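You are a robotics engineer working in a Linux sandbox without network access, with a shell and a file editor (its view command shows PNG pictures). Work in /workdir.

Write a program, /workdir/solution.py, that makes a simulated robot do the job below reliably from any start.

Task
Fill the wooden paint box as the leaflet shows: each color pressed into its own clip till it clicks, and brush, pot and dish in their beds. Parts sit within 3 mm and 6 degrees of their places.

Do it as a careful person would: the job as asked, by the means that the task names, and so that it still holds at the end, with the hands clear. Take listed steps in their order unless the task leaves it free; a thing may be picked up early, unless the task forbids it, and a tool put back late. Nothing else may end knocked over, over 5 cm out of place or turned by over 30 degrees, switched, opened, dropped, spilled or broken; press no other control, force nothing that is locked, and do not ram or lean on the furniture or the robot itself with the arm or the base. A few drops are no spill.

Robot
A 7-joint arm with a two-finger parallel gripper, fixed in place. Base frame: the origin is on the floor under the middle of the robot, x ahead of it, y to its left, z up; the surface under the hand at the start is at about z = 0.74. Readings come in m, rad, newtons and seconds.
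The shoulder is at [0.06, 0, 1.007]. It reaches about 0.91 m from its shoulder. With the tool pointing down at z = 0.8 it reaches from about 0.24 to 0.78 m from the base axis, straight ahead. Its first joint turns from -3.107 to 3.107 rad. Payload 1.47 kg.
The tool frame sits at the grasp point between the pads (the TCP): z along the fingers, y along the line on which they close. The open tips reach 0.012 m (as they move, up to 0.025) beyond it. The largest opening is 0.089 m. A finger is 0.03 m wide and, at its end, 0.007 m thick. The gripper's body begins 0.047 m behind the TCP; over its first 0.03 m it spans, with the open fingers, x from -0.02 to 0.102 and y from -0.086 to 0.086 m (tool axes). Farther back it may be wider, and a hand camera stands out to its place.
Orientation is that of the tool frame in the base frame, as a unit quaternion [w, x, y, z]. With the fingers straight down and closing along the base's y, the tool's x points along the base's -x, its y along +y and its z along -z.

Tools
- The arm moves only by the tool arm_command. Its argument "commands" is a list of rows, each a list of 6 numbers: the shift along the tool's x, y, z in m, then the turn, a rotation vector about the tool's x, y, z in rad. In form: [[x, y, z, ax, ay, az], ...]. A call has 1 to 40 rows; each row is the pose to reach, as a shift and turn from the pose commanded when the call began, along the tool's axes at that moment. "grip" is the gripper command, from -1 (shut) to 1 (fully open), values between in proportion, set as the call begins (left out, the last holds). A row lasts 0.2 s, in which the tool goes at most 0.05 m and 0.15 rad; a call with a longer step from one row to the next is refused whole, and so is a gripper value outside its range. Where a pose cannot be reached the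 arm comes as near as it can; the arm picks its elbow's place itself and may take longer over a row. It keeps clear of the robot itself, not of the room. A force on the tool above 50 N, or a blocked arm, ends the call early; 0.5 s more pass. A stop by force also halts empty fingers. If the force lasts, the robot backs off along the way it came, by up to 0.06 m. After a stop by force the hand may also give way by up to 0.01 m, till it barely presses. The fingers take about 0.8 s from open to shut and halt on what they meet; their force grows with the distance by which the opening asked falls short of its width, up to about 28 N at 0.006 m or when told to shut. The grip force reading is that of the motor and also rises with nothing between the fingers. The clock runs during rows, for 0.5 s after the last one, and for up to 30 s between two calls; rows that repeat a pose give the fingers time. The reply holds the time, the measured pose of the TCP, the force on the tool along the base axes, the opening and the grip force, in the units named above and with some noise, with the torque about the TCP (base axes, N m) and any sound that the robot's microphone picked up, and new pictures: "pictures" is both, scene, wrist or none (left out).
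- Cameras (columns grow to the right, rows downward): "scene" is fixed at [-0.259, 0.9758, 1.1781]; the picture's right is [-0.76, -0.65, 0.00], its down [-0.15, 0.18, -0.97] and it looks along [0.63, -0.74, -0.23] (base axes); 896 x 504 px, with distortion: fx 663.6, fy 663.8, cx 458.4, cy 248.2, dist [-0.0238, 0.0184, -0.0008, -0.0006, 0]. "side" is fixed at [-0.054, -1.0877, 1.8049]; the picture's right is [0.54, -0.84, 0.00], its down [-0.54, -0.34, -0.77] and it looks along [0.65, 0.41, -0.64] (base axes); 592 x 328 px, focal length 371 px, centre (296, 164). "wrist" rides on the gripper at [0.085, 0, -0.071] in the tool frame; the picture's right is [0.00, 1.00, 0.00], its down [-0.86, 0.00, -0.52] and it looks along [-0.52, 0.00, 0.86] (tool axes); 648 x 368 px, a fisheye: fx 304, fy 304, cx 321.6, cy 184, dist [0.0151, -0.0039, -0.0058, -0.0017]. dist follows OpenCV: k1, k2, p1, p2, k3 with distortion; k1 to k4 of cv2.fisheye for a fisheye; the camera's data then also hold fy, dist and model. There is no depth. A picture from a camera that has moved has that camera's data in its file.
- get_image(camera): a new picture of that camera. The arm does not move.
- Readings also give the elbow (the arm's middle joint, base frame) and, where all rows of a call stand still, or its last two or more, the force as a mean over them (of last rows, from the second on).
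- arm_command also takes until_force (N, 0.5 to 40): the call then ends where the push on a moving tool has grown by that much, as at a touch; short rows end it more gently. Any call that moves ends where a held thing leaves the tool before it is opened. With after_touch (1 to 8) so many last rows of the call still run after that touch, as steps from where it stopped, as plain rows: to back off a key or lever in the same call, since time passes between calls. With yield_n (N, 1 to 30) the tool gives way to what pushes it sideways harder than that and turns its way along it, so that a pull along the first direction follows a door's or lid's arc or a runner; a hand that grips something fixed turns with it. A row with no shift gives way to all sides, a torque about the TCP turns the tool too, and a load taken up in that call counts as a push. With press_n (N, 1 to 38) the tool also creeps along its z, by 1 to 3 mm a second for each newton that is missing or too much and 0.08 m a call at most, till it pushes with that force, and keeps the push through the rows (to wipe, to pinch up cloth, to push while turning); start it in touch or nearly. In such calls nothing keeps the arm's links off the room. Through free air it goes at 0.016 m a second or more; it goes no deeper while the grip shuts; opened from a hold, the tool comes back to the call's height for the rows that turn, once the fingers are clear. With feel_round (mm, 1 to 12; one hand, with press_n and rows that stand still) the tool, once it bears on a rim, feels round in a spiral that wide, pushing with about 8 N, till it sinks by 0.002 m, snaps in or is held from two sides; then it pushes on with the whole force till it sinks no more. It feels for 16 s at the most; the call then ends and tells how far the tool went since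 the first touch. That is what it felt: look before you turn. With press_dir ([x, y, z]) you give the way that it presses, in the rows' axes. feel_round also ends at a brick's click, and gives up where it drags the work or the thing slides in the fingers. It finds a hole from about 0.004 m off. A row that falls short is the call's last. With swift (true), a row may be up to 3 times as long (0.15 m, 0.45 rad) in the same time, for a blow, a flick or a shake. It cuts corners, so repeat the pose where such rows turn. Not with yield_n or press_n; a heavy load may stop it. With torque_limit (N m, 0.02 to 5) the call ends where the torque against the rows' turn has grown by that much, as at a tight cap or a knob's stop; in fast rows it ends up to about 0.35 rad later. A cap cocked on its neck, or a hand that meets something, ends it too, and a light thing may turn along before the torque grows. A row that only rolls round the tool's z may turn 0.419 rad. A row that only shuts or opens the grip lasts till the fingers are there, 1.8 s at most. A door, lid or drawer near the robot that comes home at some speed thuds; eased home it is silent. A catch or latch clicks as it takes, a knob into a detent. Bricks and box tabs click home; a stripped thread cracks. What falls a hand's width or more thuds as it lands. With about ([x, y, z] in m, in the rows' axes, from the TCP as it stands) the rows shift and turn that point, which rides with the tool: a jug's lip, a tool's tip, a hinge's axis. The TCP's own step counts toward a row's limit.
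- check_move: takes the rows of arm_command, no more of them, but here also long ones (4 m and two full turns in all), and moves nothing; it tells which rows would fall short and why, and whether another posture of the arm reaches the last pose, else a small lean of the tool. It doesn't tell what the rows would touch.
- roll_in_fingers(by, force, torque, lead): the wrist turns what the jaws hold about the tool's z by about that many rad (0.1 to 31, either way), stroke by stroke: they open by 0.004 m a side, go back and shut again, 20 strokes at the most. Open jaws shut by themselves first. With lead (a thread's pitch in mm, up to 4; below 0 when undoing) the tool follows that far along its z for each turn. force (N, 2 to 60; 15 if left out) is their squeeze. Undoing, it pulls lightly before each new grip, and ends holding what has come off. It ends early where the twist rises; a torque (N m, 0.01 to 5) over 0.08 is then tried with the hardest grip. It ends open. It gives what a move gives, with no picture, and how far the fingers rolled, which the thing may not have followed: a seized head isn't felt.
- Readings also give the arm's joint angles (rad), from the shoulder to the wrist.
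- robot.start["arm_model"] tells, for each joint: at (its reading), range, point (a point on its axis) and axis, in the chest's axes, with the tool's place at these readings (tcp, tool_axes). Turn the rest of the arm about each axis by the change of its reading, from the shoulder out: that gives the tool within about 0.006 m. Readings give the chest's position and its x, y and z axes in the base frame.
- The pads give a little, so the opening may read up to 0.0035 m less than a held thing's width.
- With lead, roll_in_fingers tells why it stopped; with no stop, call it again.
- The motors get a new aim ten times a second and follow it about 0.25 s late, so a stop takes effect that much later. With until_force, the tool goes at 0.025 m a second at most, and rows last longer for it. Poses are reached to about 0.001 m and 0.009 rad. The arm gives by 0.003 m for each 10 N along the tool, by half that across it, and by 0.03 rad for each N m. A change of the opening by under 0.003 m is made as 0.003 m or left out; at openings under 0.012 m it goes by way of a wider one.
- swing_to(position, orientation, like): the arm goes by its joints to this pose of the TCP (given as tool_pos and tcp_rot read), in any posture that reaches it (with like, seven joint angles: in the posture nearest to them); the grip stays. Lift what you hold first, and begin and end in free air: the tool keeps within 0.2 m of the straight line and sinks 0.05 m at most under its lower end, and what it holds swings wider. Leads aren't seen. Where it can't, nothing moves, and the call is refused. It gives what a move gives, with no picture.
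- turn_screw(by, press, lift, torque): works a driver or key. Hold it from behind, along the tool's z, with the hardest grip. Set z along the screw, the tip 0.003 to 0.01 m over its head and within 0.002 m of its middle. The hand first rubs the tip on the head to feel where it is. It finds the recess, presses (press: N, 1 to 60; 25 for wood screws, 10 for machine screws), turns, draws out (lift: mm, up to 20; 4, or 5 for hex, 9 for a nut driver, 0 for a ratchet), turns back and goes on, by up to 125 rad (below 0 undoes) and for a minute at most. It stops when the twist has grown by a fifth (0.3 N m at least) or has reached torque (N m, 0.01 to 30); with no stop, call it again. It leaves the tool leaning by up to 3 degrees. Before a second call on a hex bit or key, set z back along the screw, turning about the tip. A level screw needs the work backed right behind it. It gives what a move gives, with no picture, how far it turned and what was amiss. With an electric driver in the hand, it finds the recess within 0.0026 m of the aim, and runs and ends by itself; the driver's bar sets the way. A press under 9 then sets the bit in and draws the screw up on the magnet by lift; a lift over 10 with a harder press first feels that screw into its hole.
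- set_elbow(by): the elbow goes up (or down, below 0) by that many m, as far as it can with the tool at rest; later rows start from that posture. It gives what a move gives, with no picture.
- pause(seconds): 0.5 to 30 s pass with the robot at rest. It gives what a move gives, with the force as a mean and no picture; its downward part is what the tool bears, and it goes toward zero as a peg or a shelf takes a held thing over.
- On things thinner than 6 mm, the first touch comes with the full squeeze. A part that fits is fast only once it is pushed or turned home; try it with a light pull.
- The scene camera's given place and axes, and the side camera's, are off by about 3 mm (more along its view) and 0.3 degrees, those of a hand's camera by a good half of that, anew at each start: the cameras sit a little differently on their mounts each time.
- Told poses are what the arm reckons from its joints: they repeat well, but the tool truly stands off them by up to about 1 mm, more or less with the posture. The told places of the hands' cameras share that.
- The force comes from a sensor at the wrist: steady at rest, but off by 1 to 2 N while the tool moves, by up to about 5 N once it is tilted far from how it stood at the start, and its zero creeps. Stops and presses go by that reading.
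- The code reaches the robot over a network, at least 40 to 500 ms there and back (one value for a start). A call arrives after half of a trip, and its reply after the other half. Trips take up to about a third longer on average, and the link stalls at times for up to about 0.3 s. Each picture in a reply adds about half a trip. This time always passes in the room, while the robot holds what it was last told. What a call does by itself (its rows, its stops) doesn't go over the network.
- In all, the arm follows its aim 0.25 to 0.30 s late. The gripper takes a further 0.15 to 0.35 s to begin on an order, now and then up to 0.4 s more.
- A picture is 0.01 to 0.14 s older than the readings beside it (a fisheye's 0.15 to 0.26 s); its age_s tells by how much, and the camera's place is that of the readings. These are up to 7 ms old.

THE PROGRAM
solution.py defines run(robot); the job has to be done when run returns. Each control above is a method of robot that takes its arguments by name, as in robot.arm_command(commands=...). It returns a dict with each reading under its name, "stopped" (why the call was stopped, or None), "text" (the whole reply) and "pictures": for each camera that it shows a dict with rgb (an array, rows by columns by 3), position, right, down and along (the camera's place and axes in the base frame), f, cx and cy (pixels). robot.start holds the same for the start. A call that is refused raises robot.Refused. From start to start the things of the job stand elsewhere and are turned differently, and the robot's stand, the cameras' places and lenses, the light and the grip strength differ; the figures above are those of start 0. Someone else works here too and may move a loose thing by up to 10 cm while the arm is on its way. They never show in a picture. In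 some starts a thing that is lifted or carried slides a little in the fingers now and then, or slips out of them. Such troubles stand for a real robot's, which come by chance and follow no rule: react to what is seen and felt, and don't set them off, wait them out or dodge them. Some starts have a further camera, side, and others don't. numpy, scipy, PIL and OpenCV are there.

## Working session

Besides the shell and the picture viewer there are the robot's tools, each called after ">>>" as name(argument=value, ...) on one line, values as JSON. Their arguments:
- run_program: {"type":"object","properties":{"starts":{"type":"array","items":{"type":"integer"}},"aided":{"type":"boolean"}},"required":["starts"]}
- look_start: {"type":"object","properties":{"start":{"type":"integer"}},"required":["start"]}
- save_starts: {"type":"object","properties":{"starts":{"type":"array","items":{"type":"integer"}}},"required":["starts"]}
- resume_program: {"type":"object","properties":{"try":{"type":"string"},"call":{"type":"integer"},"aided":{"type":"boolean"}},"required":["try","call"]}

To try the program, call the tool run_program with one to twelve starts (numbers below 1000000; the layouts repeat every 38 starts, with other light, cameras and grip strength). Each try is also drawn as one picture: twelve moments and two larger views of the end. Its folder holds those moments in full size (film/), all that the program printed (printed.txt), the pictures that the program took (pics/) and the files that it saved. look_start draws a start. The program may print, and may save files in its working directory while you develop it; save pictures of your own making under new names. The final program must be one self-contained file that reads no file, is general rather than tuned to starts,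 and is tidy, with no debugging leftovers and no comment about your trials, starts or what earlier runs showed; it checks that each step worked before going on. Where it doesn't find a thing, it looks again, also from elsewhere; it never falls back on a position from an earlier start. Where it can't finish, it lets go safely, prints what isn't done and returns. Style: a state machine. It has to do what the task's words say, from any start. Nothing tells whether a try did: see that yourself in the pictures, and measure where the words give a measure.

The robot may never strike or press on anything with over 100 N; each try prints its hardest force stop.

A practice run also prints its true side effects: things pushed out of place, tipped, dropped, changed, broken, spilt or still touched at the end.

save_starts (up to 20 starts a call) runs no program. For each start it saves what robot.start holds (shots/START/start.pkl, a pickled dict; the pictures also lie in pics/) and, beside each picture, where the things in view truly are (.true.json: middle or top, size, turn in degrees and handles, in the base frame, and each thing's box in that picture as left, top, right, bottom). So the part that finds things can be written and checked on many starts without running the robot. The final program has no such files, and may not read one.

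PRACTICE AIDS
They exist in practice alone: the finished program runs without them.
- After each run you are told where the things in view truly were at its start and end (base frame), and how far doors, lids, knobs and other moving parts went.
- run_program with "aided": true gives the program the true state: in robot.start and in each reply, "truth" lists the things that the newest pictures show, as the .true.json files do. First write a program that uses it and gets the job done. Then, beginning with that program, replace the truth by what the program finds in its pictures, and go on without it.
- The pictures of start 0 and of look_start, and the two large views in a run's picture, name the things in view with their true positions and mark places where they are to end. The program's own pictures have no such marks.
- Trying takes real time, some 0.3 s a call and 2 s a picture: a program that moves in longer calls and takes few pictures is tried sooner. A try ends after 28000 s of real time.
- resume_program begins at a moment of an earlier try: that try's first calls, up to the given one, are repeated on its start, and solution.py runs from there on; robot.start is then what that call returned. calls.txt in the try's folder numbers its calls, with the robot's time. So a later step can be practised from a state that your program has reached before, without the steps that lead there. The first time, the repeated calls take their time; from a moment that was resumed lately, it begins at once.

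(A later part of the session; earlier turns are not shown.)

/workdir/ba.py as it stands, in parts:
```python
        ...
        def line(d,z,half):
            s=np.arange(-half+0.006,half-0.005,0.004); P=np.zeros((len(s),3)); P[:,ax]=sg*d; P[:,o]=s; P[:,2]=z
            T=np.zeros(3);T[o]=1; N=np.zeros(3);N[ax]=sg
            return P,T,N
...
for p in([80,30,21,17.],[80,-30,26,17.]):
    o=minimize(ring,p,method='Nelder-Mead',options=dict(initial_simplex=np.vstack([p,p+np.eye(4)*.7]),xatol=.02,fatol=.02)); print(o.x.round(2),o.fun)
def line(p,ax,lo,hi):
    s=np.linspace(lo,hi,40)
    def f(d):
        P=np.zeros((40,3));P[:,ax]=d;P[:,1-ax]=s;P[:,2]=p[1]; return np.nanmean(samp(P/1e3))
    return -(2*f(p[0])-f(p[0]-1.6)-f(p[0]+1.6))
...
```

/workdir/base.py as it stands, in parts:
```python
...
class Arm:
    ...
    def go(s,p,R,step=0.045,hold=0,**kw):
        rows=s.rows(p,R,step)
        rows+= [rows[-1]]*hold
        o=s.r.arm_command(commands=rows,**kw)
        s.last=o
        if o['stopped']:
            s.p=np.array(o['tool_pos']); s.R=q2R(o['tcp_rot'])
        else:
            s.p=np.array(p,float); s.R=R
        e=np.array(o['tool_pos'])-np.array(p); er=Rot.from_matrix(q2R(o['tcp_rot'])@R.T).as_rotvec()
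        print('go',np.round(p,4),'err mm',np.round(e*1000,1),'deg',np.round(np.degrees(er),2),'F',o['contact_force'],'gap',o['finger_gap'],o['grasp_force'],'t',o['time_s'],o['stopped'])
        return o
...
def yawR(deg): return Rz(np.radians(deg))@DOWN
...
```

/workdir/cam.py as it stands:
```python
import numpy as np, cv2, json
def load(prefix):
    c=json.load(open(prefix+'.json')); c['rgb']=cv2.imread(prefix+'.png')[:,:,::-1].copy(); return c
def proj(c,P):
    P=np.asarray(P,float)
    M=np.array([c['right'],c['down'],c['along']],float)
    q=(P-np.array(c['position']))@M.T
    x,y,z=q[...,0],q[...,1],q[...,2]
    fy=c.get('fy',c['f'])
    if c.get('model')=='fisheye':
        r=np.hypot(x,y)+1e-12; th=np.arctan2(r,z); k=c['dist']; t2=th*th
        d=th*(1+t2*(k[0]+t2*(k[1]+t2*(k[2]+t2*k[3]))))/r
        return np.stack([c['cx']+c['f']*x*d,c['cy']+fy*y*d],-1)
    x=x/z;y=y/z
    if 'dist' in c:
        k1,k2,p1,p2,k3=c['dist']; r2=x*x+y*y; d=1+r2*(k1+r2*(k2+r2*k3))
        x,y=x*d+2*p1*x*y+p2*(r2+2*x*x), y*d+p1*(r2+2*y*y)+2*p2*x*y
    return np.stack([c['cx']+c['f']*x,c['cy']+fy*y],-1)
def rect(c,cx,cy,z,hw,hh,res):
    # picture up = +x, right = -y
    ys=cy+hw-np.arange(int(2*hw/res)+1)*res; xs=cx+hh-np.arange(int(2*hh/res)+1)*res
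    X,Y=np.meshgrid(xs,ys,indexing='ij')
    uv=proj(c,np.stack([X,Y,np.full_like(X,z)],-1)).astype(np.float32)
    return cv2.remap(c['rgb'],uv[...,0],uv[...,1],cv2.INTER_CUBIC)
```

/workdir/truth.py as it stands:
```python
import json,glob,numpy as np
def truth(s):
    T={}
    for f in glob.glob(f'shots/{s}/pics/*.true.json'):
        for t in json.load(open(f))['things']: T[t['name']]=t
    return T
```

>>> run_program(starts=[0], aided=true)

```text
start 0: the program ran to its end; ended at 206 s after 137 calls; force stops 0; side effects: none; picture: runs/006_start0/film.png
truly, at the start (base frame, m): water pot middle [0.71, -0.105, 0.766], turned 35.0 degrees; mixing dish middle [0.633, -0.196, 0.759], turned -48.0 degrees; water brush middle [0.672, 0.315, 0.755], turned -166.0 degrees; white paint pan middle [0.545, -0.29, 0.757], turned 100.0 degrees; yellow paint pan middle [0.44, 0.402, 0.757], turned -57.0 degrees; orange paint pan middle [0.373, 0.061, 0.748], turned -62.0 degrees; red paint pan middle [0.322, 0.236, 0.748], turned 49.0 degrees; pink paint pan middle [0.44, 0.316, 0.757], turned -21.0 degrees; purple paint pan middle [0.655, 0.133, 0.757], turned 179.0 degrees; blue paint pan middle [0.646, 0.049, 0.757], turned 173.0 degrees; teal paint pan middle [0.451, -0.243, 0.757], turned 161.0 degrees; green paint pan middle [0.431, -0.106, 0.757], turned -35.0 degrees; brown paint pan middle [0.566, 0.403, 0.757], turned -43.0 degrees; grey paint pan middle [0.35, -0.124, 0.748], turned 166.0 degrees; black paint pan middle [0.501, 0.396, 0.757], turned 140.0 degrees; wooden paint box middle [0.535, 0.05, 0.759], turned -90.0 degrees
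truly, at the end (base frame, m): water pot middle [0.711, -0.105, 0.766], turned 35.0 degrees; mixing dish middle [0.634, -0.196, 0.759], turned -49.0 degrees; water brush middle [0.673, 0.315, 0.755], turned -166.0 degrees; white paint pan middle [0.567, 0.147, 0.769], turned 90.0 degrees; yellow paint pan middle [0.567, 0.122, 0.769], turned -90.0 degrees; orange paint pan middle [0.567, 0.097, 0.77], turned -90.0 degrees; red paint pan middle [0.567, 0.072, 0.77], turned 91.0 degrees; pink paint pan middle [0.567, 0.046, 0.772], turned 90.0 degrees; purple paint pan middle [0.656, 0.133, 0.757], turned 179.0 degrees; blue paint pan middle [0.647, 0.049, 0.757], turned 173.0 degrees; teal paint pan middle [0.452, -0.243, 0.757], turned 161.0 degrees; green paint pan middle [0.432, -0.106, 0.757], turned -35.0 degrees; brown paint pan middle [0.567, 0.403, 0.757], turned -43.0 degrees; grey paint pan middle [0.35, -0.124, 0.748], turned 166.0 degrees; black paint pan middle [0.502, 0.396, 0.757], turned 140.0 degrees; wooden paint box middle [0.538, 0.051, 0.759], turned -90.0 degrees
0.032 28.1 t 182.1 None
go [0.5655 0.0464 0.797 ] err mm [-0.2 -0.4  0.8] deg [ 0.   -0.16  0.16] F [0.2, -0.2, 2.6] gap 0.032 27.7 t 183.3 None
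go [0.5655 0.0464 0.796 ] err mm [-0.2 -0.3  1.8] deg [-0.08 -0.08  0.16] F [-0.8, -0.5, 5.1] gap 0.032 27.8 t 184.6 None
go [0.5655 0.0464 0.795 ] err mm [-0.2 -0.2  2.7] deg [-0.08 -0.08  0.08] F [-1.7, -0.8, 7.4] gap 0.032 28.5 t 185.8 None
go [0.5655 0.0464 0.794 ] err mm [-0.2 -0.2  3.7] deg [-0.08 -0.08  0.16] F [-1.7, -0.9, 7.2] gap 0.032 27.8 t 187.1 None
go [0.5655 0.0464 0.793 ] err mm [ 0.  -0.1  4.7] deg [-0.24 -0.24  0.16] F [-2.5, -0.9, 9.0] gap 0.032 28.0 t 188.3 None
go [0.5655 0.0464 0.792 ] err mm [0.3 0.2 5.9] deg [-0.16 -0.32  0.16] F [-3.2, -1.1, 11.0] gap 0.032 27.2 t 189.6 None
go [0.5655 0.0464 0.791 ] err mm [0.7 0.3 6.8] deg [-0.32 -0.16  0.16] F [-3.7, -1.3, 13.0] gap 0.032 27.8 t 190.8 None
go [0.5655 0.0464 0.79  ] err mm [0.7 0.3 7.8] deg [-0.16 -0.32  0.16] F [-3.1, -0.7, 14.2] gap 0.032 27.7 t 192.1 None
go [0.5655 0.0464 0.789 ] err mm [0.8 0.4 8.8] deg [-0.32 -0.32  0.16] F [-4.4, -1.0, 16.4] gap 0.032 28.1 t 193.3 None
go [0.5655 0.0464 0.788 ] err mm [0.8 0.4 9.8] deg [-0.32 -0.32  0.16] F [-4.9, -1.3, 18.4] gap 0.032 28.1 t 194.6 None
go [0.5655 0.0464 0.787 ] err mm [ 1.   0.4 10.6] deg [-0.4  -0.24  0.08] F [-5.8, -1.7, 20.4] gap 0.032 27.8 t 195.8 None
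go [0.5655 0.0464 0.786 ] err mm [ 1.2  0.4 11.5] deg [-0.4  -0.24  0.08] F [-5.9, -1.6, 22.2] gap 0.032 27.6 t 197.1 None
go [0.5655 0.0464 0.785 ] err mm [ 1.5  0.5 12.1] deg [-0.4  -0.24  0.08] F [-6.8, -2.0, 23.6] gap 0.032 28.4 t 198.3 None
go [0.5655 0.0464 0.784 ] err mm [ 1.4  0.5 12.8] deg [-0.32 -0.16  0.08] F [-5.7, -1.3, 25.3] gap 0.032 27.8 t 199.6 None
go [0.5655 0.0464 0.784 ] err mm [ 1.5  0.5 12.7] deg [-0.32 -0.16  0.08] F [-5.6, -1.2, 24.7] gap 0.032 27.7 t 200.8 None
[{'name': 'pink paint pan', 'centre': [0.567, 0.045, 0.774], 'size': [0.022, 0.032, 0.016], 'yaw': 90.0, 'tilt': 2, 'foot_top_z': [0.765, 0.782]}]
go [0.5655 0.0464 0.784 ] err mm [ 2.1  0.9 12.7] deg [-0.32 -0.16  0.08] F [0.2, 0.0, 0.1] gap 0.0389 0.1 t 202.9 None
go [0.5655 0.0464 0.813 ] err mm [ 0.4 -0.6 -0.1] deg [0.08 0.08 0.08] F [0.3, 0.2, 0.1] gap 0.0389 0.0 t 204.2 None
[{'name': 'pink paint pan', 'centre': [0.567, 0.046, 0.772], 'size': [0.022, 0.032, 0.016], 'yaw': 90.0, 'tilt': 11, 'foot_top_z': [0.762, 0.782]}]
go [0.5655 0.0464 0.86  ] err mm [ 0.  -0.2  0.5] deg [ 0.08  0.08 -0.  ] F [0.4, 0.0, 0.5] gap 0.0389 0.1 t 205.6 None
```

```bash
cd /workdir; sed -e 's/err mm//; s/deg \[[^]]*\]//; s/^go//' -e "s/'size': \[[^]]*\], //; s/'name': //" runs/006_start0/printed.txt | cut -c1-330 | head -118 | awk 'NR<=62 || /name|paint|====|time_s/ || NR%3==0'; python3 - <<'E'
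import pickle,cv2,numpy as np
L=pickle.load(open('runs/006_start0/looks.pkl','rb'))
ims=[cv2.resize(o['pictures']['wrist']['rgb'][::-1,::-1,::-1][70:270,200:450],None,fx=1.5,fy=1.5,interpolation=cv2.INTER_CUBIC) for o in L]
cv2.imwrite('v/a.png',np.vstack([np.hstack(ims[i:i+5]) for i in range(0,25,5)]))
E
```

```text
 [0.5365 0.0484 0.95  ]  [ 0.2 -0.3  0. ]  F [0.1, 0.4, 0.2] gap 0.0547 0.0 t 3.1 None
 [ 0.5465 -0.2916  0.86  ]  [ 0.7 -0.6  0. ]  F [0.0, 0.0, 0.2] gap 0.0547 0.0 t 5.6 None
 [ 0.5465 -0.2916  0.802 ]  [ 0.2 -0.   0.4]  F [0.0, -0.1, 0.1] gap 0.0547 0.1 t 7.2 None
 [ 0.5465 -0.2916  0.781 ]  [ 0.5 -0.2  0.3]  F [0.3, -0.2, 0.3] gap 0.0547 0.1 t 8.8 None
 [ 0.5465 -0.2916  0.781 ]  [ 0.4 -0.5  0.8]  F [0.1, -0.3, 0.4] gap 0.032 27.6 t 11.0 None
 [ 0.5465 -0.2916  0.86  ]  [-0.7 -0.2  0.4]  F [-0.1, -0.3, -0.3] gap 0.032 27.9 t 12.4 None
 [0.5655 0.1444 0.83  ]  [ 0.2 -0.9 -0.5]  F [0.1, -0.3, -0.1] gap 0.032 28.3 t 15.3 None
 [0.5655 0.1444 0.801 ]  [-0.1 -0.5 -0.3]  F [0.1, 0.0, -0.1] gap 0.032 27.5 t 17.1 None
[{'white paint pan', 'centre': [0.565, 0.146, 0.776], 'yaw': 90.0, 'tilt': 0, 'foot_top_z': [0.768, 0.784]}]
===== white seat z 0.793
 [0.5655 0.1444 0.8   ]  [-0.3 -0.4 -0.3]  F [0.2, 0.2, 0.0] gap 0.032 27.4 t 18.5 None
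 [0.5655 0.1444 0.799 ]  [-0.1 -0.7 -0.4]  F [0.1, 0.0, 0.0] gap 0.032 28.2 t 19.8 None
 [0.5655 0.1444 0.798 ]  [ 0.  -0.6 -0.4]  F [0.2, 0.0, -0.2] gap 0.032 28.2 t 21.0 None
 [0.5655 0.1444 0.797 ]  [ 0.1 -0.6  0.6]  F [-0.5, -0.3, 2.2] gap 0.032 27.6 t 22.3 None
 [0.5655 0.1444 0.796 ]  [-0.1 -0.6  1.4]  F [-0.5, -0.3, 2.8] gap 0.032 27.7 t 23.5 None
 [0.5655 0.1444 0.795 ]  [-0.1 -0.6  2.4]  F [-1.5, -0.9, 5.0] gap 0.032 27.9 t 24.8 None
 [0.5655 0.1444 0.794 ]  [-0.1 -0.6  3.4]  F [-2.4, -1.1, 7.0] gap 0.032 28.0 t 26.0 None
 [0.5655 0.1444 0.793 ]  [ 0.  -0.5  4.4]  F [-3.4, -1.4, 9.0] gap 0.032 28.1 t 27.3 None
 [0.5655 0.1444 0.792 ]  [ 0.  -0.5  5.4]  F [-4.4, -2.4, 11.4] gap 0.032 27.8 t 28.5 None
 [0.5655 0.1444 0.791 ]  [ 0.  -0.5  6.3]  F [-5.3, -2.4, 13.3] gap 0.032 27.9 t 29.8 None
 [0.5655 0.1444 0.79  ]  [ 0.1 -0.4  7.3]  F [-6.2, -2.6, 15.3] gap 0.032 27.9 t 31.0 None
 [0.5655 0.1444 0.789 ]  [ 0.2 -0.3  8.3]  F [-7.4, -3.8, 17.8] gap 0.032 27.4 t 32.3 None
 [0.5655 0.1444 0.788 ]  [ 0.1 -0.1  9. ]  F [-8.3, -4.2, 19.3] gap 0.032 27.8 t 33.5 None
 [0.5655 0.1444 0.787 ]  [-0.6  0.   6. ]  F [-5.6, -2.0, 14.3] gap 0.032 27.6 t 34.8 None
 [0.5655 0.1444 0.786 ]  [-0.6  0.1  7. ]  F [-5.5, -3.2, 16.2] gap 0.032 27.7 t 36.0 None
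 [0.5655 0.1444 0.785 ]  [-0.5  0.1  8. ]  F [-6.4, -3.6, 18.1] gap 0.032 27.9 t 37.2 None
 [0.5655 0.1444 0.784 ]  [-0.5  0.1  9. ]  F [-7.3, -4.1, 20.2] gap 0.032 28.1 t 38.5 None
 [0.5655 0.1444 0.784 ]  [-0.4  0.2  9. ]  F [-7.2, -4.0, 20.0] gap 0.032 27.8 t 39.7 None
[{'white paint pan', 'centre': [0.565, 0.146, 0.769], 'yaw': 90.0, 'tilt': 0, 'foot_top_z': [0.761, 0.777]}]
 [0.5655 0.1444 0.784 ]  [-0.4  0.2  8.9]  F [0.1, 0.0, 0.2] gap 0.0389 0.0 t 42.2 None
 [0.5655 0.1444 0.813 ]  [-0.1 -0.1  0.1]  F [0.1, -0.1, 0.0] gap 0.0389 0.1 t 43.4 None
[{'white paint pan', 'centre': [0.565, 0.146, 0.769], 'yaw': 90.0, 'tilt': 0, 'foot_top_z': [0.761, 0.777]}]
 [0.5655 0.1444 0.86  ]  [-0.3 -0.4 -0.1]  F [0.1, -0.5, 0.1] gap 0.0389 0.1 t 44.8 None
 [0.4415 0.4004 0.86  ]  [ 0.5 -0.3  0.2]  F [0.5, 0.2, 0.2] gap 0.0547 0.0 t 47.1 None
 [0.4415 0.4004 0.802 ]  [-0.7 -0.4  0. ]  F [0.3, 0.0, 0.2] gap 0.0547 0.0 t 48.7 None
 [0.4415 0.4004 0.781 ]  [-0.8  0.2 -0.3]  F [0.1, 0.2, 0.2] gap 0.0547 0.0 t 50.3 None
 [0.4415 0.4004 0.781 ]  [-0.8  0.1 -0.1]  F [0.0, -0.1, 0.6] gap 0.032 27.8 t 52.5 None
 [0.4415 0.4004 0.86  ]  [-0.9 -0.7  0. ]  F [0.4, -0.2, -0.2] gap 0.032 28.6 t 54.0 None
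 [0.5665 0.1194 0.83  ]  [-0.4 -0.2  0. ]  F [0.3, 0.1, -0.3] gap 0.032 27.9 t 56.2 None
 [0.5665 0.1194 0.801 ]  [-0.2  0.  -0.1]  F [0.0, 0.0, 0.2] gap 0.032 27.9 t 58.0 None
[{'yellow paint pan', 'centre': [0.566, 0.121, 0.777], 'yaw': -90.0, 'tilt': 0, 'foot_top_z': [0.769, 0.785]}]
===== yellow seat z 0.793
 [0.5665 0.1194 0.8   ]  [-0.3  0.1 -0.1]  F [0.1, 0.0, 0.1] gap 0.032 27.6 t 59.5 None
 [0.5665 0.1194 0.799 ]  [-0.4 -0.1 -0.3]  F [0.0, 0.1, 0.1] gap 0.032 28.2 t 60.7 None
 [0.5665 0.1194 0.798 ]  [-0.4 -0.1 -0.4]  F [0.3, 0.1, 0.1] gap 0.032 28.2 t 62.0 None
 [0.5665 0.1194 0.797 ]  [-0.5  0.1 -0.3]  F [0.1, 0.1, 0.1] gap 0.032 28.0 t 63.2 None
 [0.5665 0.1194 0.796 ]  [-0.4  0.1  0.7]  F [-0.7, -0.4, 2.7] gap 0.032 27.7 t 64.5 None
 [0.5665 0.1194 0.795 ]  [-0.4  0.1  1.7]  F [-2.2, -0.7, 4.8] gap 0.032 27.5 t 65.7 None
 [0.5665 0.1194 0.794 ]  [-0.5  0.1  2.6]  F [-3.2, -1.4, 7.0] gap 0.032 27.9 t 66.9 None
 [0.5665 0.1194 0.793 ]  [-0.5  0.2  3.5]  F [-4.2, -1.7, 8.9] gap 0.032 28.1 t 68.2 None
 [0.5665 0.1194 0.792 ]  [-0.6  0.3  4.5]  F [-4.1, -1.6, 8.8] gap 0.032 28.1 t 69.4 None
 [0.5665 0.1194 0.791 ]  [-1.2  0.5  1.8]  F [-2.7, -0.7, 6.3] gap 0.032 28.0 t 70.7 None
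 [0.5665 0.1194 0.79  ]  [-1.2  0.5  2.8]  F [-3.0, -0.9, 8.1] gap 0.032 28.0 t 71.9 None
 [0.5665 0.1194 0.789 ]  [-1.2  0.5  3.8]  F [-3.7, -1.3, 10.2] gap 0.032 28.0 t 73.2 None
 [0.5665 0.1194 0.788 ]  [-1.1  0.5  4.8]  F [-4.6, -1.8, 12.2] gap 0.032 27.7 t 74.4 None
 [0.5665 0.1194 0.787 ]  [-1.1  0.5  5.8]  F [-5.4, -2.3, 14.5] gap 0.032 27.7 t 75.7 None
 [0.5665 0.1194 0.786 ]  [-1.   0.5  6.8]  F [-6.4, -2.8, 16.5] gap 0.032 28.6 t 76.9 None
 [0.5665 0.1194 0.785 ]  [-0.9  0.6  7.8]  F [-7.2, -3.2, 18.6] gap 0.032 27.8 t 78.2 None
 [0.5665 0.1194 0.784 ]  [-0.9  0.6  8.8]  F [-8.1, -3.7, 20.6] gap 0.032 27.6 t 79.4 None
 [0.5665 0.1194 0.784 ]  [-0.8  0.6  8.8]  F [-7.9, -3.7, 20.7] gap 0.032 27.8 t 80.7 None
[{'yellow paint pan', 'centre': [0.565, 0.121, 0.769], 'yaw': -90.0, 'tilt': 0, 'foot_top_z': [0.761, 0.777]}]
 [0.5665 0.1194 0.784 ]  [-0.9  0.6  8.7]  F [0.1, -0.2, 0.1] gap 0.0389 0.0 t 83.1 None
 [0.5665 0.1194 0.813 ]  [-0.4  0.2  0.2]  F [0.1, -0.1, 0.0] gap 0.0389 0.0 t 84.4 None
[{'yellow paint pan', 'centre': [0.565, 0.121, 0.769], 'yaw': -90.0, 'tilt': 0, 'foot_top_z': [0.761, 0.777]}]
 [0.3745 0.0594 0.86  ]  [-0.5 -0.3 -0.3]  F [-0.1, 0.0, -0.1] gap 0.0547 0.0 t 87.6 None
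 [0.3745 0.0594 0.772 ]  [ 0.2 -0.5  0.5]  F [0.2, 0.1, 0.2] gap 0.032 27.1 t 93.0 None
 [0.5655 0.0954 0.801 ]  [-0.6  0.3 -0.1]  F [0.1, 0.0, 0.2] gap 0.032 27.2 t 98.2 None
[{'orange paint pan', 'centre': [0.564, 0.097, 0.776], 'yaw': -90.0, 'tilt': 0, 'foot_top_z': [0.768, 0.784]}]
===== orange seat z 0.793
 [0.5655 0.0954 0.8   ]  [ 0.  -0.6 -0.2]  F [0.3, -0.1, 0.0] gap 0.032 28.1 t 99.6 None
 [0.5655 0.0954 0.797 ]  [ 0.  -0.6 -0.2]  F [0.3, -0.1, 0.1] gap 0.032 27.6 t 103.3 None
 [0.5655 0.0954 0.794 ]  [ 0.  -0.6  0.9]  F [-0.1, -0.2, 2.8] gap 0.032 28.2 t 107.0 None
 [0.5655 0.0954 0.791 ]  [ 0.4 -0.5  3.8]  F [-0.4, -1.3, 8.2] gap 0.032 28.6 t 110.8 None
 [0.5655 0.0954 0.788 ]  [ 0.6 -0.3  6.8]  F [-2.9, -2.4, 14.5] gap 0.032 27.8 t 114.5 None
 [0.5655 0.0954 0.785 ]  [ 0.7 -0.2  9.7]  F [-5.8, -3.8, 21.0] gap 0.032 27.7 t 118.3 None
[{'orange paint pan', 'centre': [0.566, 0.097, 0.77], 'yaw': -90.0, 'tilt': 0, 'foot_top_z': [0.762, 0.778]}]
[{'orange paint pan', 'centre': [0.566, 0.097, 0.77], 'yaw': -90.0, 'tilt': 0, 'foot_top_z': [0.762, 0.778]}]
 [0.3235 0.2344 0.793 ]  [-0.8 -0.3  0.1]  F [0.1, 0.1, 0.2] gap 0.0547 0.0 t 129.5 None
 [0.3235 0.2344 0.86  ]  [-0.1 -0.3 -0.3]  F [0.3, 0.3, -0.1] gap 0.032 27.9 t 134.5 None
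[{'red paint pan', 'centre': [0.567, 0.07, 0.775], 'yaw': 90.0, 'tilt': 0, 'foot_top_z': [0.767, 0.783]}]
===== red seat z 0.793
 [0.5675 0.0694 0.799 ]  [-0.2  0.1  1.1]  F [-1.9, 0.7, 3.0] gap 0.032 28.0 t 142.9 None
 [0.5675 0.0694 0.796 ]  [-0.2  0.1  4.1]  F [-4.3, -1.4, 9.3] gap 0.032 27.7 t 146.7 None
 [0.5675 0.0694 0.793 ]  [-0.1  0.3  7. ]  F [-8.0, -3.1, 16.1] gap 0.032 28.1 t 150.4 None
 [0.5675 0.0694 0.79  ]  [-0.1  0.4  9.7]  F [-9.8, -4.0, 22.4] gap 0.032 27.8 t 154.2 None
```

View /workdir/v/a.png

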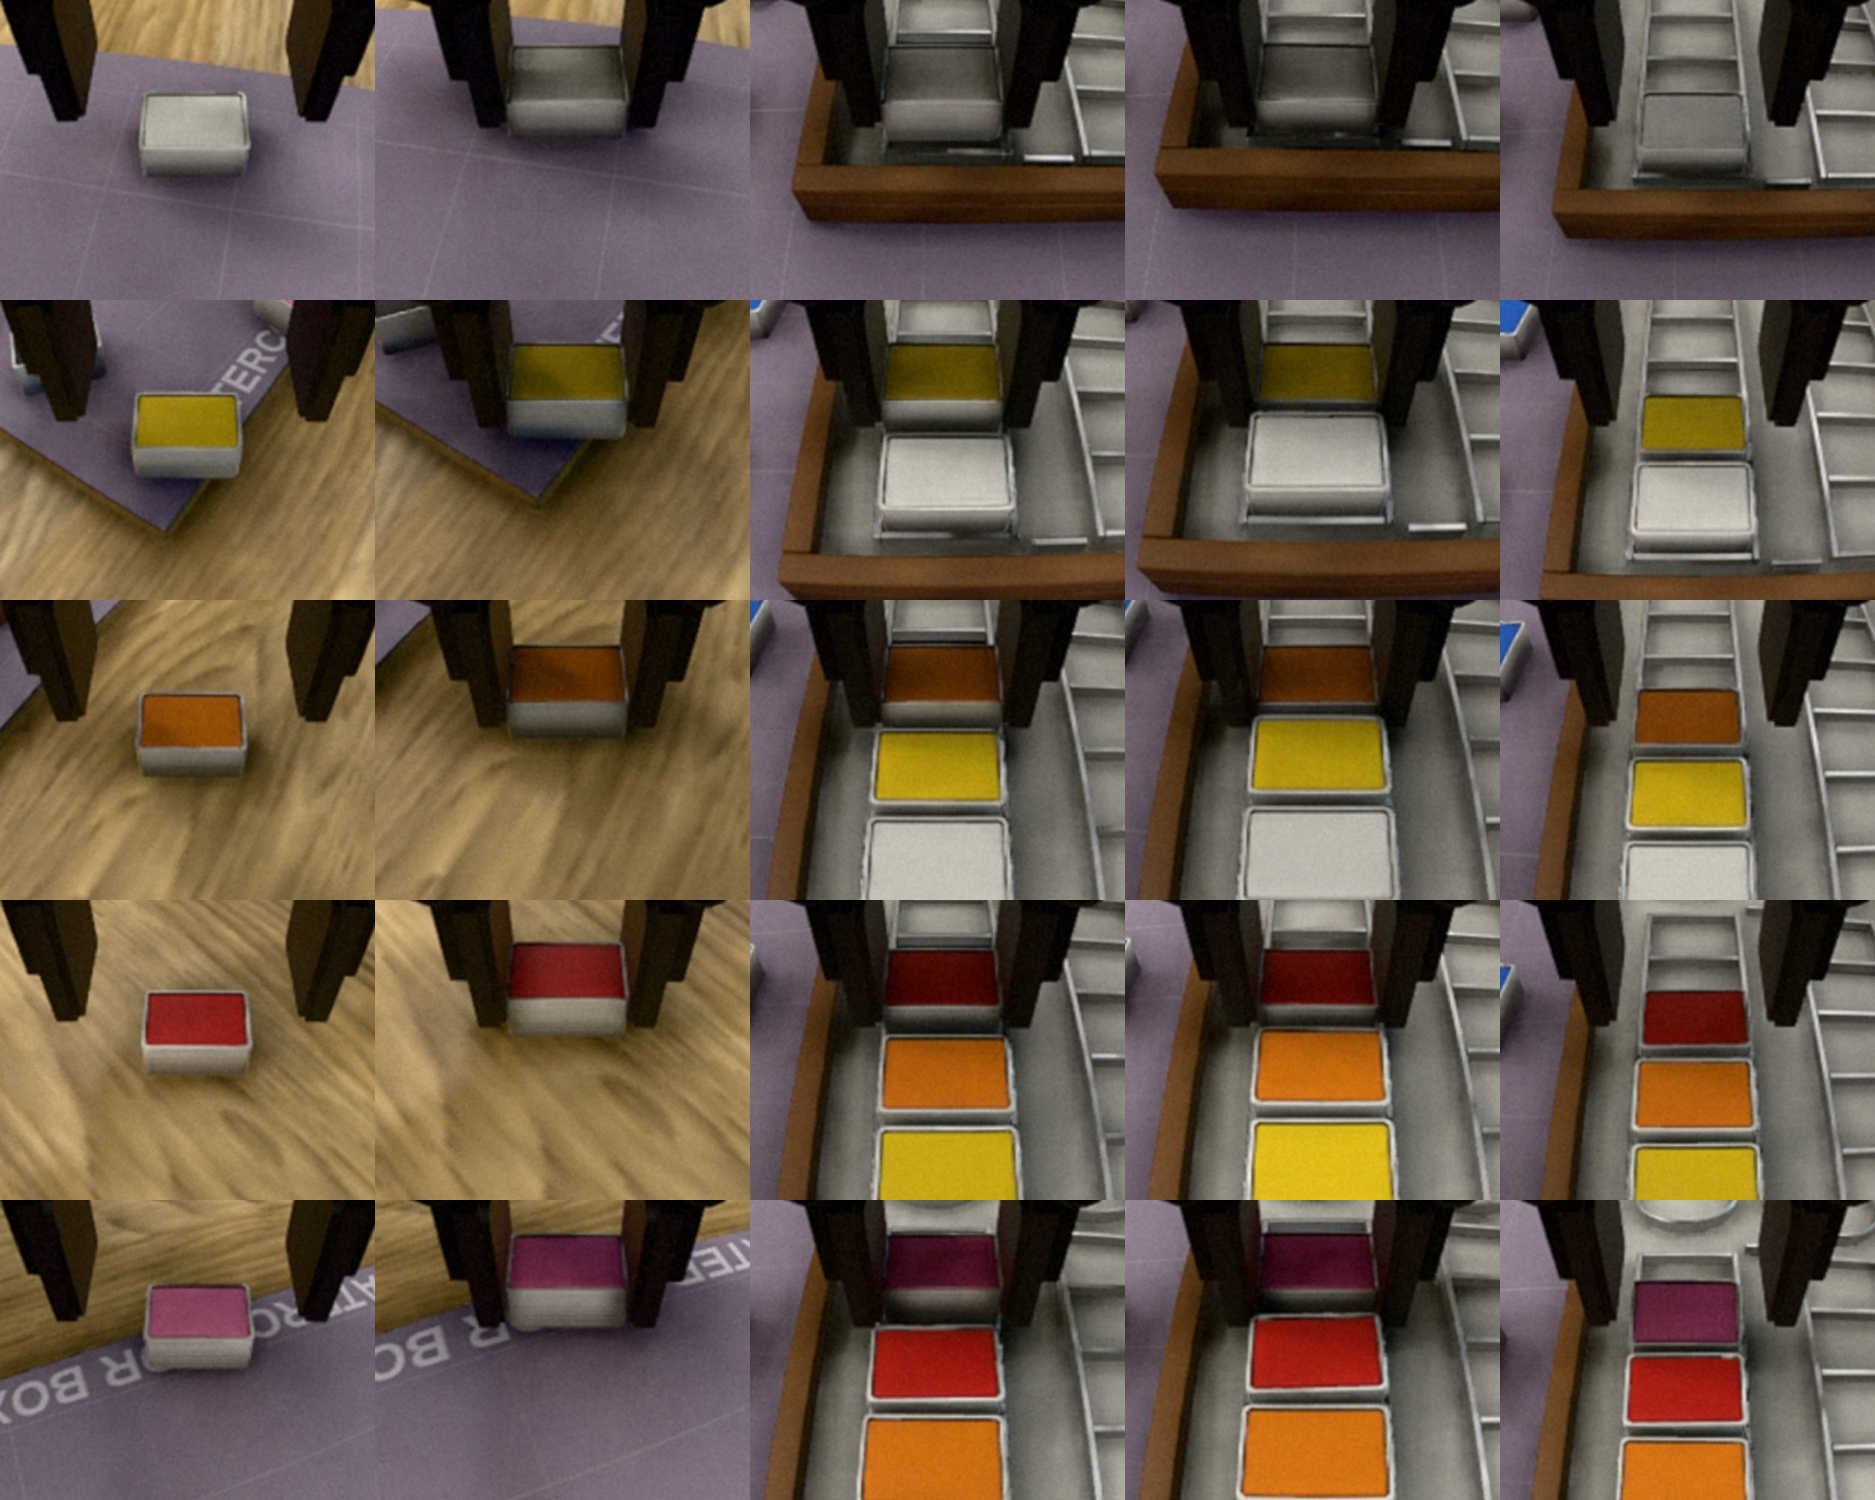

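```bash
cd /workdir; cat >> base.py <<'E'
STD=('time_s','tool_pos','tcp_rot','contact_force','mean force','moment','finger_gap','grasp_force','joint','elbow','chest')
def extra(o): return [l for l in o['text'].split('\n') if not l.startswith(STD)]
def g(w): return w/0.089*2-1
def tr(o,name): return [(t['centre'],t['yaw'],t['tilt']) for t in o.get('truth',[]) if t['name'].startswith(name)]
def rep(tag,o): print(tag,o['time_s'],o['tool_pos'],o['contact_force'],o['moment'],o['finger_gap'],extra(o))
E
sed -i "s/^        print('go',/        if getattr(s,'v',0) or extra(o): print('go',extra(o),/" base.py
cat base.py > solution.py; cat >> solution.py <<'E'
def run(robot):
    a=Arm(robot)
    T={t['name']:t for t in robot.start['truth']}
    b=np.array([0.5365,0.0484,0.749])
    off=np.array([0.0015,-0.0016,0])
    a.go([b[0],b[1],0.95],yawR(-90),grip=g(0.055))
    tests=[('white',0,-0.0007,0,'step'),('yellow',1,-0.0007,0,'press'),('orange',2,-0.0007,0,'tips'),('red',3,0.0015,0,'feel'),('pink',4,0,0.002,'feel')]
    for name,k,dx,dy,mode in tests:
        t=T[name+' paint pan']; c=np.array(t['centre'])+off
        yaw=(t['yaw']+230)%180-230
        R=yawR(yaw)
        a.go([c[0],c[1],0.86],R,grip=g(0.055))
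        o=a.go([c[0],c[1],c[2]+0.045],R)
        z=c[2]+0.008-0.009+0.025
        a.go([c[0],c[1],z],R,step=0.01)
        o=a.go([c[0],c[1],z],R,grip=-1)
        o=a.go([c[0],c[1],0.86],R)
        s=b+[0.029+dx,0.096-0.025*k+dy,0.012]
        R=yawR(-90)
        a.go([s[0],s[1],0.83],R)
        zs=s[2]+0.007+0.025
        o=a.go([s[0],s[1],zs+0.008],R,step=0.01,hold=2,pictures='wrist'); print('=====',name,mode,o['tool_pos'],tr(o,name),tr(o,'wooden'))
        o=a.go([s[0],s[1],zs-0.003],R,step=0.001,until_force=2); rep('touch',o)
        Z=[[0,0,0,0,0,0]]
        def sync(o): a.p,a.R=np.array(o['tool_pos']),R
        if mode=='step':
            p=a.p.copy()
            for i in range(1,12):
                o=a.go(p-[0,0,0.002*i],R,hold=1); rep('step',o)
                if o['contact_force'][2]>38: break
        if mode=='press':
            for f in (8,15,25,35):
                o=robot.arm_command(commands=Z*10,press_n=f); rep('press',o)
            sync(o)
        if mode=='feel':
            o=robot.arm_command(commands=Z*5,press_n=25,feel_round=3); rep('feel',o); sync(o)
        o=robot.get_image(camera='wrist'); print(tr(o,name),tr(o,'wooden'))
        o=a.go(a.p,R,grip=g(0.039)); rep('open',o)
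        if mode!='step': sync(o)
        o=a.go([s[0],s[1],zs+0.02],R,hold=1,pictures='wrist'); print(tr(o,name),tr(o,'wooden')); sync(o)
        if mode=='tips':
            a.go(a.p,R,grip=g(0.012))
            o=a.go([s[0],s[1],0.795],R,step=0.001,until_force=2); rep('touch',o)
            for f in (8,15,25,35):
                o=robot.arm_command(commands=Z*10,press_n=f); rep('press',o)
            sync(o)
            o=a.go([s[0],s[1],zs+0.04],R,hold=1,pictures='wrist'); print(tr(o,name),tr(o,'wooden')); sync(o)
        o=a.go([s[0],s[1],0.86],R); sync(o)
E
```

```text
(no output)
```

>>> run_program(starts=[0], aided=true)

```text
start 0: the program ran to its end; ended at 184 s after 85 calls; force stops 0; side effects: none; picture: runs/007_start0/film.png
truly, at the start (base frame, m): water pot middle [0.71, -0.105, 0.766], turned 35.0 degrees; mixing dish middle [0.633, -0.196, 0.759], turned -48.0 degrees; water brush middle [0.672, 0.315, 0.755], turned -166.0 degrees; white paint pan middle [0.545, -0.29, 0.757], turned 100.0 degrees; yellow paint pan middle [0.44, 0.402, 0.757], turned -57.0 degrees; orange paint pan middle [0.373, 0.061, 0.748], turned -62.0 degrees; red paint pan middle [0.322, 0.236, 0.748], turned 49.0 degrees; pink paint pan middle [0.44, 0.316, 0.757], turned -21.0 degrees; purple paint pan middle [0.655, 0.133, 0.757], turned 179.0 degrees; blue paint pan middle [0.646, 0.049, 0.757], turned 173.0 degrees; teal paint pan middle [0.451, -0.243, 0.757], turned 161.0 degrees; green paint pan middle [0.431, -0.106, 0.757], turned -35.0 degrees; brown paint pan middle [0.566, 0.403, 0.757], turned -43.0 degrees; grey paint pan middle [0.35, -0.124, 0.748], turned 166.0 degrees; black paint pan middle [0.501, 0.396, 0.757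], turned 140.0 degrees; wooden paint box middle [0.535, 0.05, 0.759], turned -90.0 degrees
truly, at the end (base frame, m): water pot middle [0.71, -0.105, 0.766], turned 35.0 degrees; mixing dish middle [0.633, -0.196, 0.759], turned -49.0 degrees; water brush middle [0.673, 0.315, 0.755], turned -166.0 degrees; white paint pan middle [0.566, 0.147, 0.769], turned 90.0 degrees; yellow paint pan middle [0.566, 0.122, 0.769], turned -90.0 degrees; orange paint pan middle [0.566, 0.097, 0.769], turned -90.0 degrees; red paint pan middle [0.566, 0.072, 0.77], turned 91.0 degrees; pink paint pan middle [0.566, 0.047, 0.77], turned 89.0 degrees; purple paint pan middle [0.655, 0.133, 0.757], turned 179.0 degrees; blue paint pan middle [0.646, 0.049, 0.757], turned 173.0 degrees; teal paint pan middle [0.451, -0.243, 0.757], turned 161.0 degrees; green paint pan middle [0.431, -0.106, 0.757], turned -35.0 degrees; brown paint pan middle [0.567, 0.403, 0.757], turned -43.0 degrees; grey paint pan middle [0.35, -0.124, 0.748], turned 166.0 degrees; black paint pan middle [0.502, 0.396, 0.757], turned 140.0 degrees; wooden paint box middle [0.537, 0.051, 0.759], turned -90.0 degrees
0.9 -17.7] deg [ 0.16  0.32 -0.  ] F [0.2, -0.2, 0.3] gap 0.0112 0.1 t 106.0 stopped in row 2: the held thing left the tool; the commanded pose is now the measured one
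[([0.566, 0.097, 0.769], -90.0, 0)] [([0.537, 0.051, 0.759], -90.0, 0)]
===== red feel [0.5665, 0.0704, 0.8006] [([0.566, 0.07, 0.775], 90.0, 0)] [([0.537, 0.051, 0.759], -90.0, 0)]
go ["stopped in row 5: the force on the tool changed by as much as was asked; the commanded pose now lies on the row's line, as far along as the tool got"] [0.567  0.0694 0.79  ] err mm [-0.2  2.   8.7] deg [ 0.08  0.41 -0.16] F [0.2, 0.2, 0.7] gap 0.032 28.3 t 121.7 stopped in row 5: the force on the tool changed by as much as was asked; the commanded pose now lies on the row's line, as far along as the tool got
touch 121.7 [0.5668, 0.0714, 0.7987] [0.2, 0.2, 0.7] [0.0, 0.0, 0.01] 0.032 ["stopped in row 5: the force on the tool changed by as much as was asked; the commanded pose now lies on the row's line, as far along as the tool got"]
feel 139.2 [0.5655, 0.0718, 0.7982] [-2.5, -9.0, 12.3] [-0.21, 0.03, -0.02] 0.032 ['the tool went since the first touch: [-0.0016, 0.0003, -0.0005]']
[([0.565, 0.071, 0.773], 89.0, 1)] [([0.537, 0.051, 0.759], -90.0, 0)]
open 141.5 [0.5654, 0.0717, 0.7983] [0.2, 0.0, 0.3] [0.01, 0.04, 0.0] 0.0389 []
[([0.566, 0.072, 0.77], 90.0, 0)] [([0.537, 0.051, 0.759], -90.0, 0)]
===== pink feel [0.5656, 0.0471, 0.8017] [([0.565, 0.046, 0.774], 90.0, 1)] [([0.537, 0.051, 0.759], -90.0, 0)]
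go ["stopped in row 3: the force on the tool changed by as much as was asked; the commanded pose now lies on the row's line, as far along as the tool got"] [0.5655 0.0464 0.79  ] err mm [ 0.1  0.7 11.8] deg [ 0.49  0.49 -0.16] F [-0.2, -0.5, 1.6] gap 0.032 28.0 t 161.1 stopped in row 3: the force on the tool changed by as much as was asked; the commanded pose now lies on the row's line, as far along as the tool got
touch 161.1 [0.5656, 0.0471, 0.8018] [-0.2, -0.5, 1.6] [0.02, 0.01, 0.0] 0.032 ["stopped in row 3: the force on the tool changed by as much as was asked; the commanded pose now lies on the row's line, as far along as the tool got"]
feel 178.6 [0.5647, 0.0466, 0.7977] [5.3, 1.0, 9.4] [0.06, -0.15, -0.01] 0.032 ['the tool went since the first touch: [-0.0011, -0.0005, -0.0037]']
[([0.565, 0.047, 0.771], 90.0, 4)] [([0.537, 0.051, 0.759], -90.0, 0)]
open 180.9 [0.5645, 0.0466, 0.7976] [0.1, 0.0, 0.2] [0.01, 0.02, 0.01] 0.0392 []
[([0.566, 0.047, 0.77], 89.0, 0)] [([0.537, 0.051, 0.759], -90.0, 0)]
```

```bash
cd /workdir; cut -c1-330 $(ls -d runs/*/ | tail -1)printed.txt | grep -v '^go \[.stopped'
```

```text
===== white step [0.5645, 0.1441, 0.8004] [([0.564, 0.146, 0.776], 90.0, 0)] [([0.535, 0.05, 0.759], -90.0, 0)]
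touch 19.1 [0.5646, 0.144, 0.795] [0.1, 0.1, 0.3] [-0.01, 0.03, 0.0] 0.032 ["stopped in row 9: the force on the tool changed by as much as was asked; the commanded pose now lies on the row's line, as far along as the tool got"]
step 20.3 [0.5647, 0.1442, 0.7949] [-1.5, -0.5, 4.1] [0.01, 0.06, 0.01] 0.032 []
step 21.6 [0.5647, 0.1443, 0.7948] [-3.4, -1.6, 8.5] [-0.01, 0.12, 0.03] 0.032 []
step 22.8 [0.5647, 0.1447, 0.7947] [-5.0, -2.5, 12.8] [-0.03, 0.2, 0.04] 0.032 []
step 24.1 [0.5648, 0.1448, 0.7946] [-7.1, -3.7, 16.9] [-0.03, 0.21, 0.04] 0.032 []
step 25.3 [0.5648, 0.1449, 0.7945] [-7.1, -3.5, 20.2] [-0.03, 0.24, 0.06] 0.032 []
step 26.6 [0.5649, 0.1449, 0.7945] [-8.8, -4.5, 24.4] [-0.03, 0.27, 0.1] 0.032 []
go ['heard: snap'] [0.5646 0.144  0.781 ] err mm [ 0.3  0.6 12.5] deg [ 0.   -0.16 -0.16] F [-12.1, -6.4, 28.1] gap 0.032 28.0 t 27.8 None
step 27.8 [0.5649, 0.1446, 0.7935] [-12.1, -6.4, 28.1] [0.05, 0.3, 0.09] 0.032 ['heard: snap']
step 29.1 [0.5651, 0.1447, 0.7935] [-13.4, -7.2, 32.0] [-0.03, 0.41, 0.1] 0.032 []
step 30.3 [0.5652, 0.1448, 0.7934] [-13.3, -6.9, 35.1] [-0.05, 0.45, 0.09] 0.032 []
step 31.6 [0.5654, 0.1451, 0.7919] [-13.6, -6.6, 35.5] [-0.07, 0.45, 0.06] 0.032 []
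step 32.8 [0.5653, 0.1453, 0.7911] [-14.1, -7.1, 37.5] [-0.01, 0.47, 0.07] 0.032 []
[([0.565, 0.146, 0.769], 90.0, 0)] [([0.536, 0.051, 0.759], -90.0, 0)]
open 36.1 [0.5653, 0.1453, 0.7911] [0.1, 0.1, 0.1] [0.0, 0.01, 0.01] 0.0389 []
[([0.565, 0.146, 0.769], 90.0, 0)] [([0.536, 0.051, 0.759], -90.0, 0)]
===== yellow press [0.5651, 0.1195, 0.8013] [([0.565, 0.122, 0.777], -90.0, 0)] [([0.536, 0.051, 0.759], -90.0, 0)]
touch 54.1 [0.5654, 0.1192, 0.795] [0.1, 0.0, 0.8] [0.0, 0.03, 0.0] 0.032 ["stopped in row 9: the force on the tool changed by as much as was asked; the commanded pose now lies on the row's line, as far along as the tool got"]
press 57.0 [0.5657, 0.1193, 0.7949] [-0.9, -1.5, 7.9] [-0.03, 0.06, 0.01] 0.032 []
press 59.8 [0.5659, 0.1194, 0.7948] [-3.2, -2.8, 14.1] [-0.07, 0.13, 0.05] 0.032 []
press 62.7 [0.5657, 0.1194, 0.794] [-8.3, -5.9, 23.6] [-0.11, 0.28, 0.06] 0.032 ['heard: snap']
press 65.5 [0.5661, 0.1193, 0.7933] [-11.5, -7.5, 34.8] [-0.1, 0.4, 0.04] 0.032 []
[([0.566, 0.122, 0.769], -90.0, 0)] [([0.536, 0.051, 0.759], -90.0, 0)]
open 68.3 [0.5661, 0.1193, 0.7933] [0.2, 0.1, 0.3] [-0.02, 0.03, 0.01] 0.0389 []
[([0.566, 0.122, 0.769], -90.0, 0)] [([0.536, 0.051, 0.759], -90.0, 0)]
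===== orange tips [0.5637, 0.0949, 0.8002] [([0.563, 0.095, 0.777], -90.0, 0)] [([0.536, 0.051, 0.759], -90.0, 0)]
touch 85.0 [0.5642, 0.0959, 0.7967] [0.4, 0.1, 0.6] [0.01, 0.01, 0.01] 0.032 ["stopped in row 6: the force on the tool changed by as much as was asked; the commanded pose now lies on the row's line, as far along as the tool got"]
[([0.564, 0.095, 0.773], -90.0, 0)] [([0.536, 0.051, 0.759], -90.0, 0)]
open 87.1 [0.5642, 0.0959, 0.7967] [0.1, -0.1, 0.2] [0.02, 0.02, 0.0] 0.0389 []
[([0.565, 0.097, 0.77], -90.0, 0)] [([0.536, 0.051, 0.759], -90.0, 0)]
touch 93.4 [0.565, 0.0941, 0.8038] [0.0, -0.1, 0.5] [0.02, 0.03, 0.01] 0.0119 ["stopped in row 12: the force on the tool changed by as much as was asked; the commanded pose now lies on the row's line, as far along as the tool got"]
press 96.2 [0.5655, 0.0943, 0.8036] [-2.5, -2.2, 8.5] [-0.06, 0.09, -0.03] 0.0119 []
press 99.1 [0.566, 0.0941, 0.8038] [-4.5, -3.3, 14.6] [-0.07, 0.2, -0.06] 0.0122 []
press 101.9 [0.567, 0.0954, 0.8024] [-5.7, -3.9, 23.9] [0.0, 0.28, 0.04] 0.0094 ['heard: snap']
press 104.8 [0.5677, 0.0953, 0.8022] [-9.9, -6.0, 34.4] [-0.01, 0.51, 0.07] 0.0101 []
[([0.566, 0.097, 0.769], -90.0, 0)] [([0.537, 0.051, 0.759], -90.0, 0)]
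===== red feel [0.5665, 0.0704, 0.8006] [([0.566, 0.07, 0.775], 90.0, 0)] [([0.537, 0.051, 0.759], -90.0, 0)]
touch 121.7 [0.5668, 0.0714, 0.7987] [0.2, 0.2, 0.7] [0.0, 0.0, 0.01] 0.032 ["stopped in row 5: the force on the tool changed by as much as was asked; the commanded pose now lies on the row's line, as far along as the tool got"]
feel 139.2 [0.5655, 0.0718, 0.7982] [-2.5, -9.0, 12.3] [-0.21, 0.03, -0.02] 0.032 ['the tool went since the first touch: [-0.0016, 0.0003, -0.0005]']
[([0.565, 0.071, 0.773], 89.0, 1)] [([0.537, 0.051, 0.759], -90.0, 0)]
open 141.5 [0.5654, 0.0717, 0.7983] [0.2, 0.0, 0.3] [0.01, 0.04, 0.0] 0.0389 []
[([0.566, 0.072, 0.77], 90.0, 0)] [([0.537, 0.051, 0.759], -90.0, 0)]
===== pink feel [0.5656, 0.0471, 0.8017] [([0.565, 0.046, 0.774], 90.0, 1)] [([0.537, 0.051, 0.759], -90.0, 0)]
touch 161.1 [0.5656, 0.0471, 0.8018] [-0.2, -0.5, 1.6] [0.02, 0.01, 0.0] 0.032 ["stopped in row 3: the force on the tool changed by as much as was asked; the commanded pose now lies on the row's line, as far along as the tool got"]
feel 178.6 [0.5647, 0.0466, 0.7977] [5.3, 1.0, 9.4] [0.06, -0.15, -0.01] 0.032 ['the tool went since the first touch: [-0.0011, -0.0005, -0.0037]']
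[([0.565, 0.047, 0.771], 90.0, 4)] [([0.537, 0.051, 0.759], -90.0, 0)]
open 180.9 [0.5645, 0.0466, 0.7976] [0.1, 0.0, 0.2] [0.01, 0.02, 0.01] 0.0392 []
[([0.566, 0.047, 0.77], 89.0, 0)] [([0.537, 0.051, 0.759], -90.0, 0)]
```

```bash
cd /workdir; python3 - <<'E'
from cam import *
from truth import *
from scipy.optimize import minimize
from scipy.ndimage import map_coordinates
C=[load(f'runs/004_start0/pics/{k:03d}_wrist') for k in (1,2,3,5)]
def pl(c,x0,a,u,v):
    U,V=np.meshgrid(u,v); P=np.stack([x0+V*np.sin(a),0.05+U,0.74+V*np.cos(a)],-1)
    uv=proj(c,P).astype(np.float32); return cv2.remap(c['rgb'],uv[...,0],uv[...,1],cv2.INTER_LINEAR)
def cost(p):
    I=[cv2.GaussianBlur(pl(c,p[0],p[1],np.linspace(.15,-.15,300),np.linspace(.13,.02,110)).mean(-1),(0,0),1.5) for c in C]
    return np.mean([np.minimum(abs(I[0]-i),30).mean() for i in I[1:]])
best=min(((cost((x,a)),x,a) for x in np.arange(.78,.84,.005) for a in np.arange(.3,.8,.05)))
o=minimize(cost,best[1:],method='Nelder-Mead'); print(o.x[0]-0.535,np.degrees(o.x[1]),o.fun)
S=load('shots/0/pics/000_scene')
ims=[pl(c,*o.x,np.linspace(.25,-.25,500),np.linspace(.36,-.02,380)) for c in (C[0],S)]
out=[]
for s in (0,3,7,8,9,10,13,22,32,24,26,37):
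    b=truth(s)['wooden paint box']['centre']
    c=load(f'shots/{s}/pics/000_wrist'); im=rect(c,0.55,b[1]-0.45,0.74,0.4,0.4,0.0032).copy()
    for k in range(1,8): cv2.line(im,(int(k*31.25),0),(int(k*31.25),10),(255,0,0),1)
    cv2.putText(im,f'{s} {b[1]}',(2,240),0,0.5,(255,0,0),1); out.append(im[:250,:250])
cv2.imwrite('v/a.png',np.vstack([np.hstack(ims)]+[np.hstack(out[i:i+4]) for i in (0,4,8)])[:,:,::-1])
E
```

```text
0.2515090832491803 31.097630027309787 9.785316618396584
```

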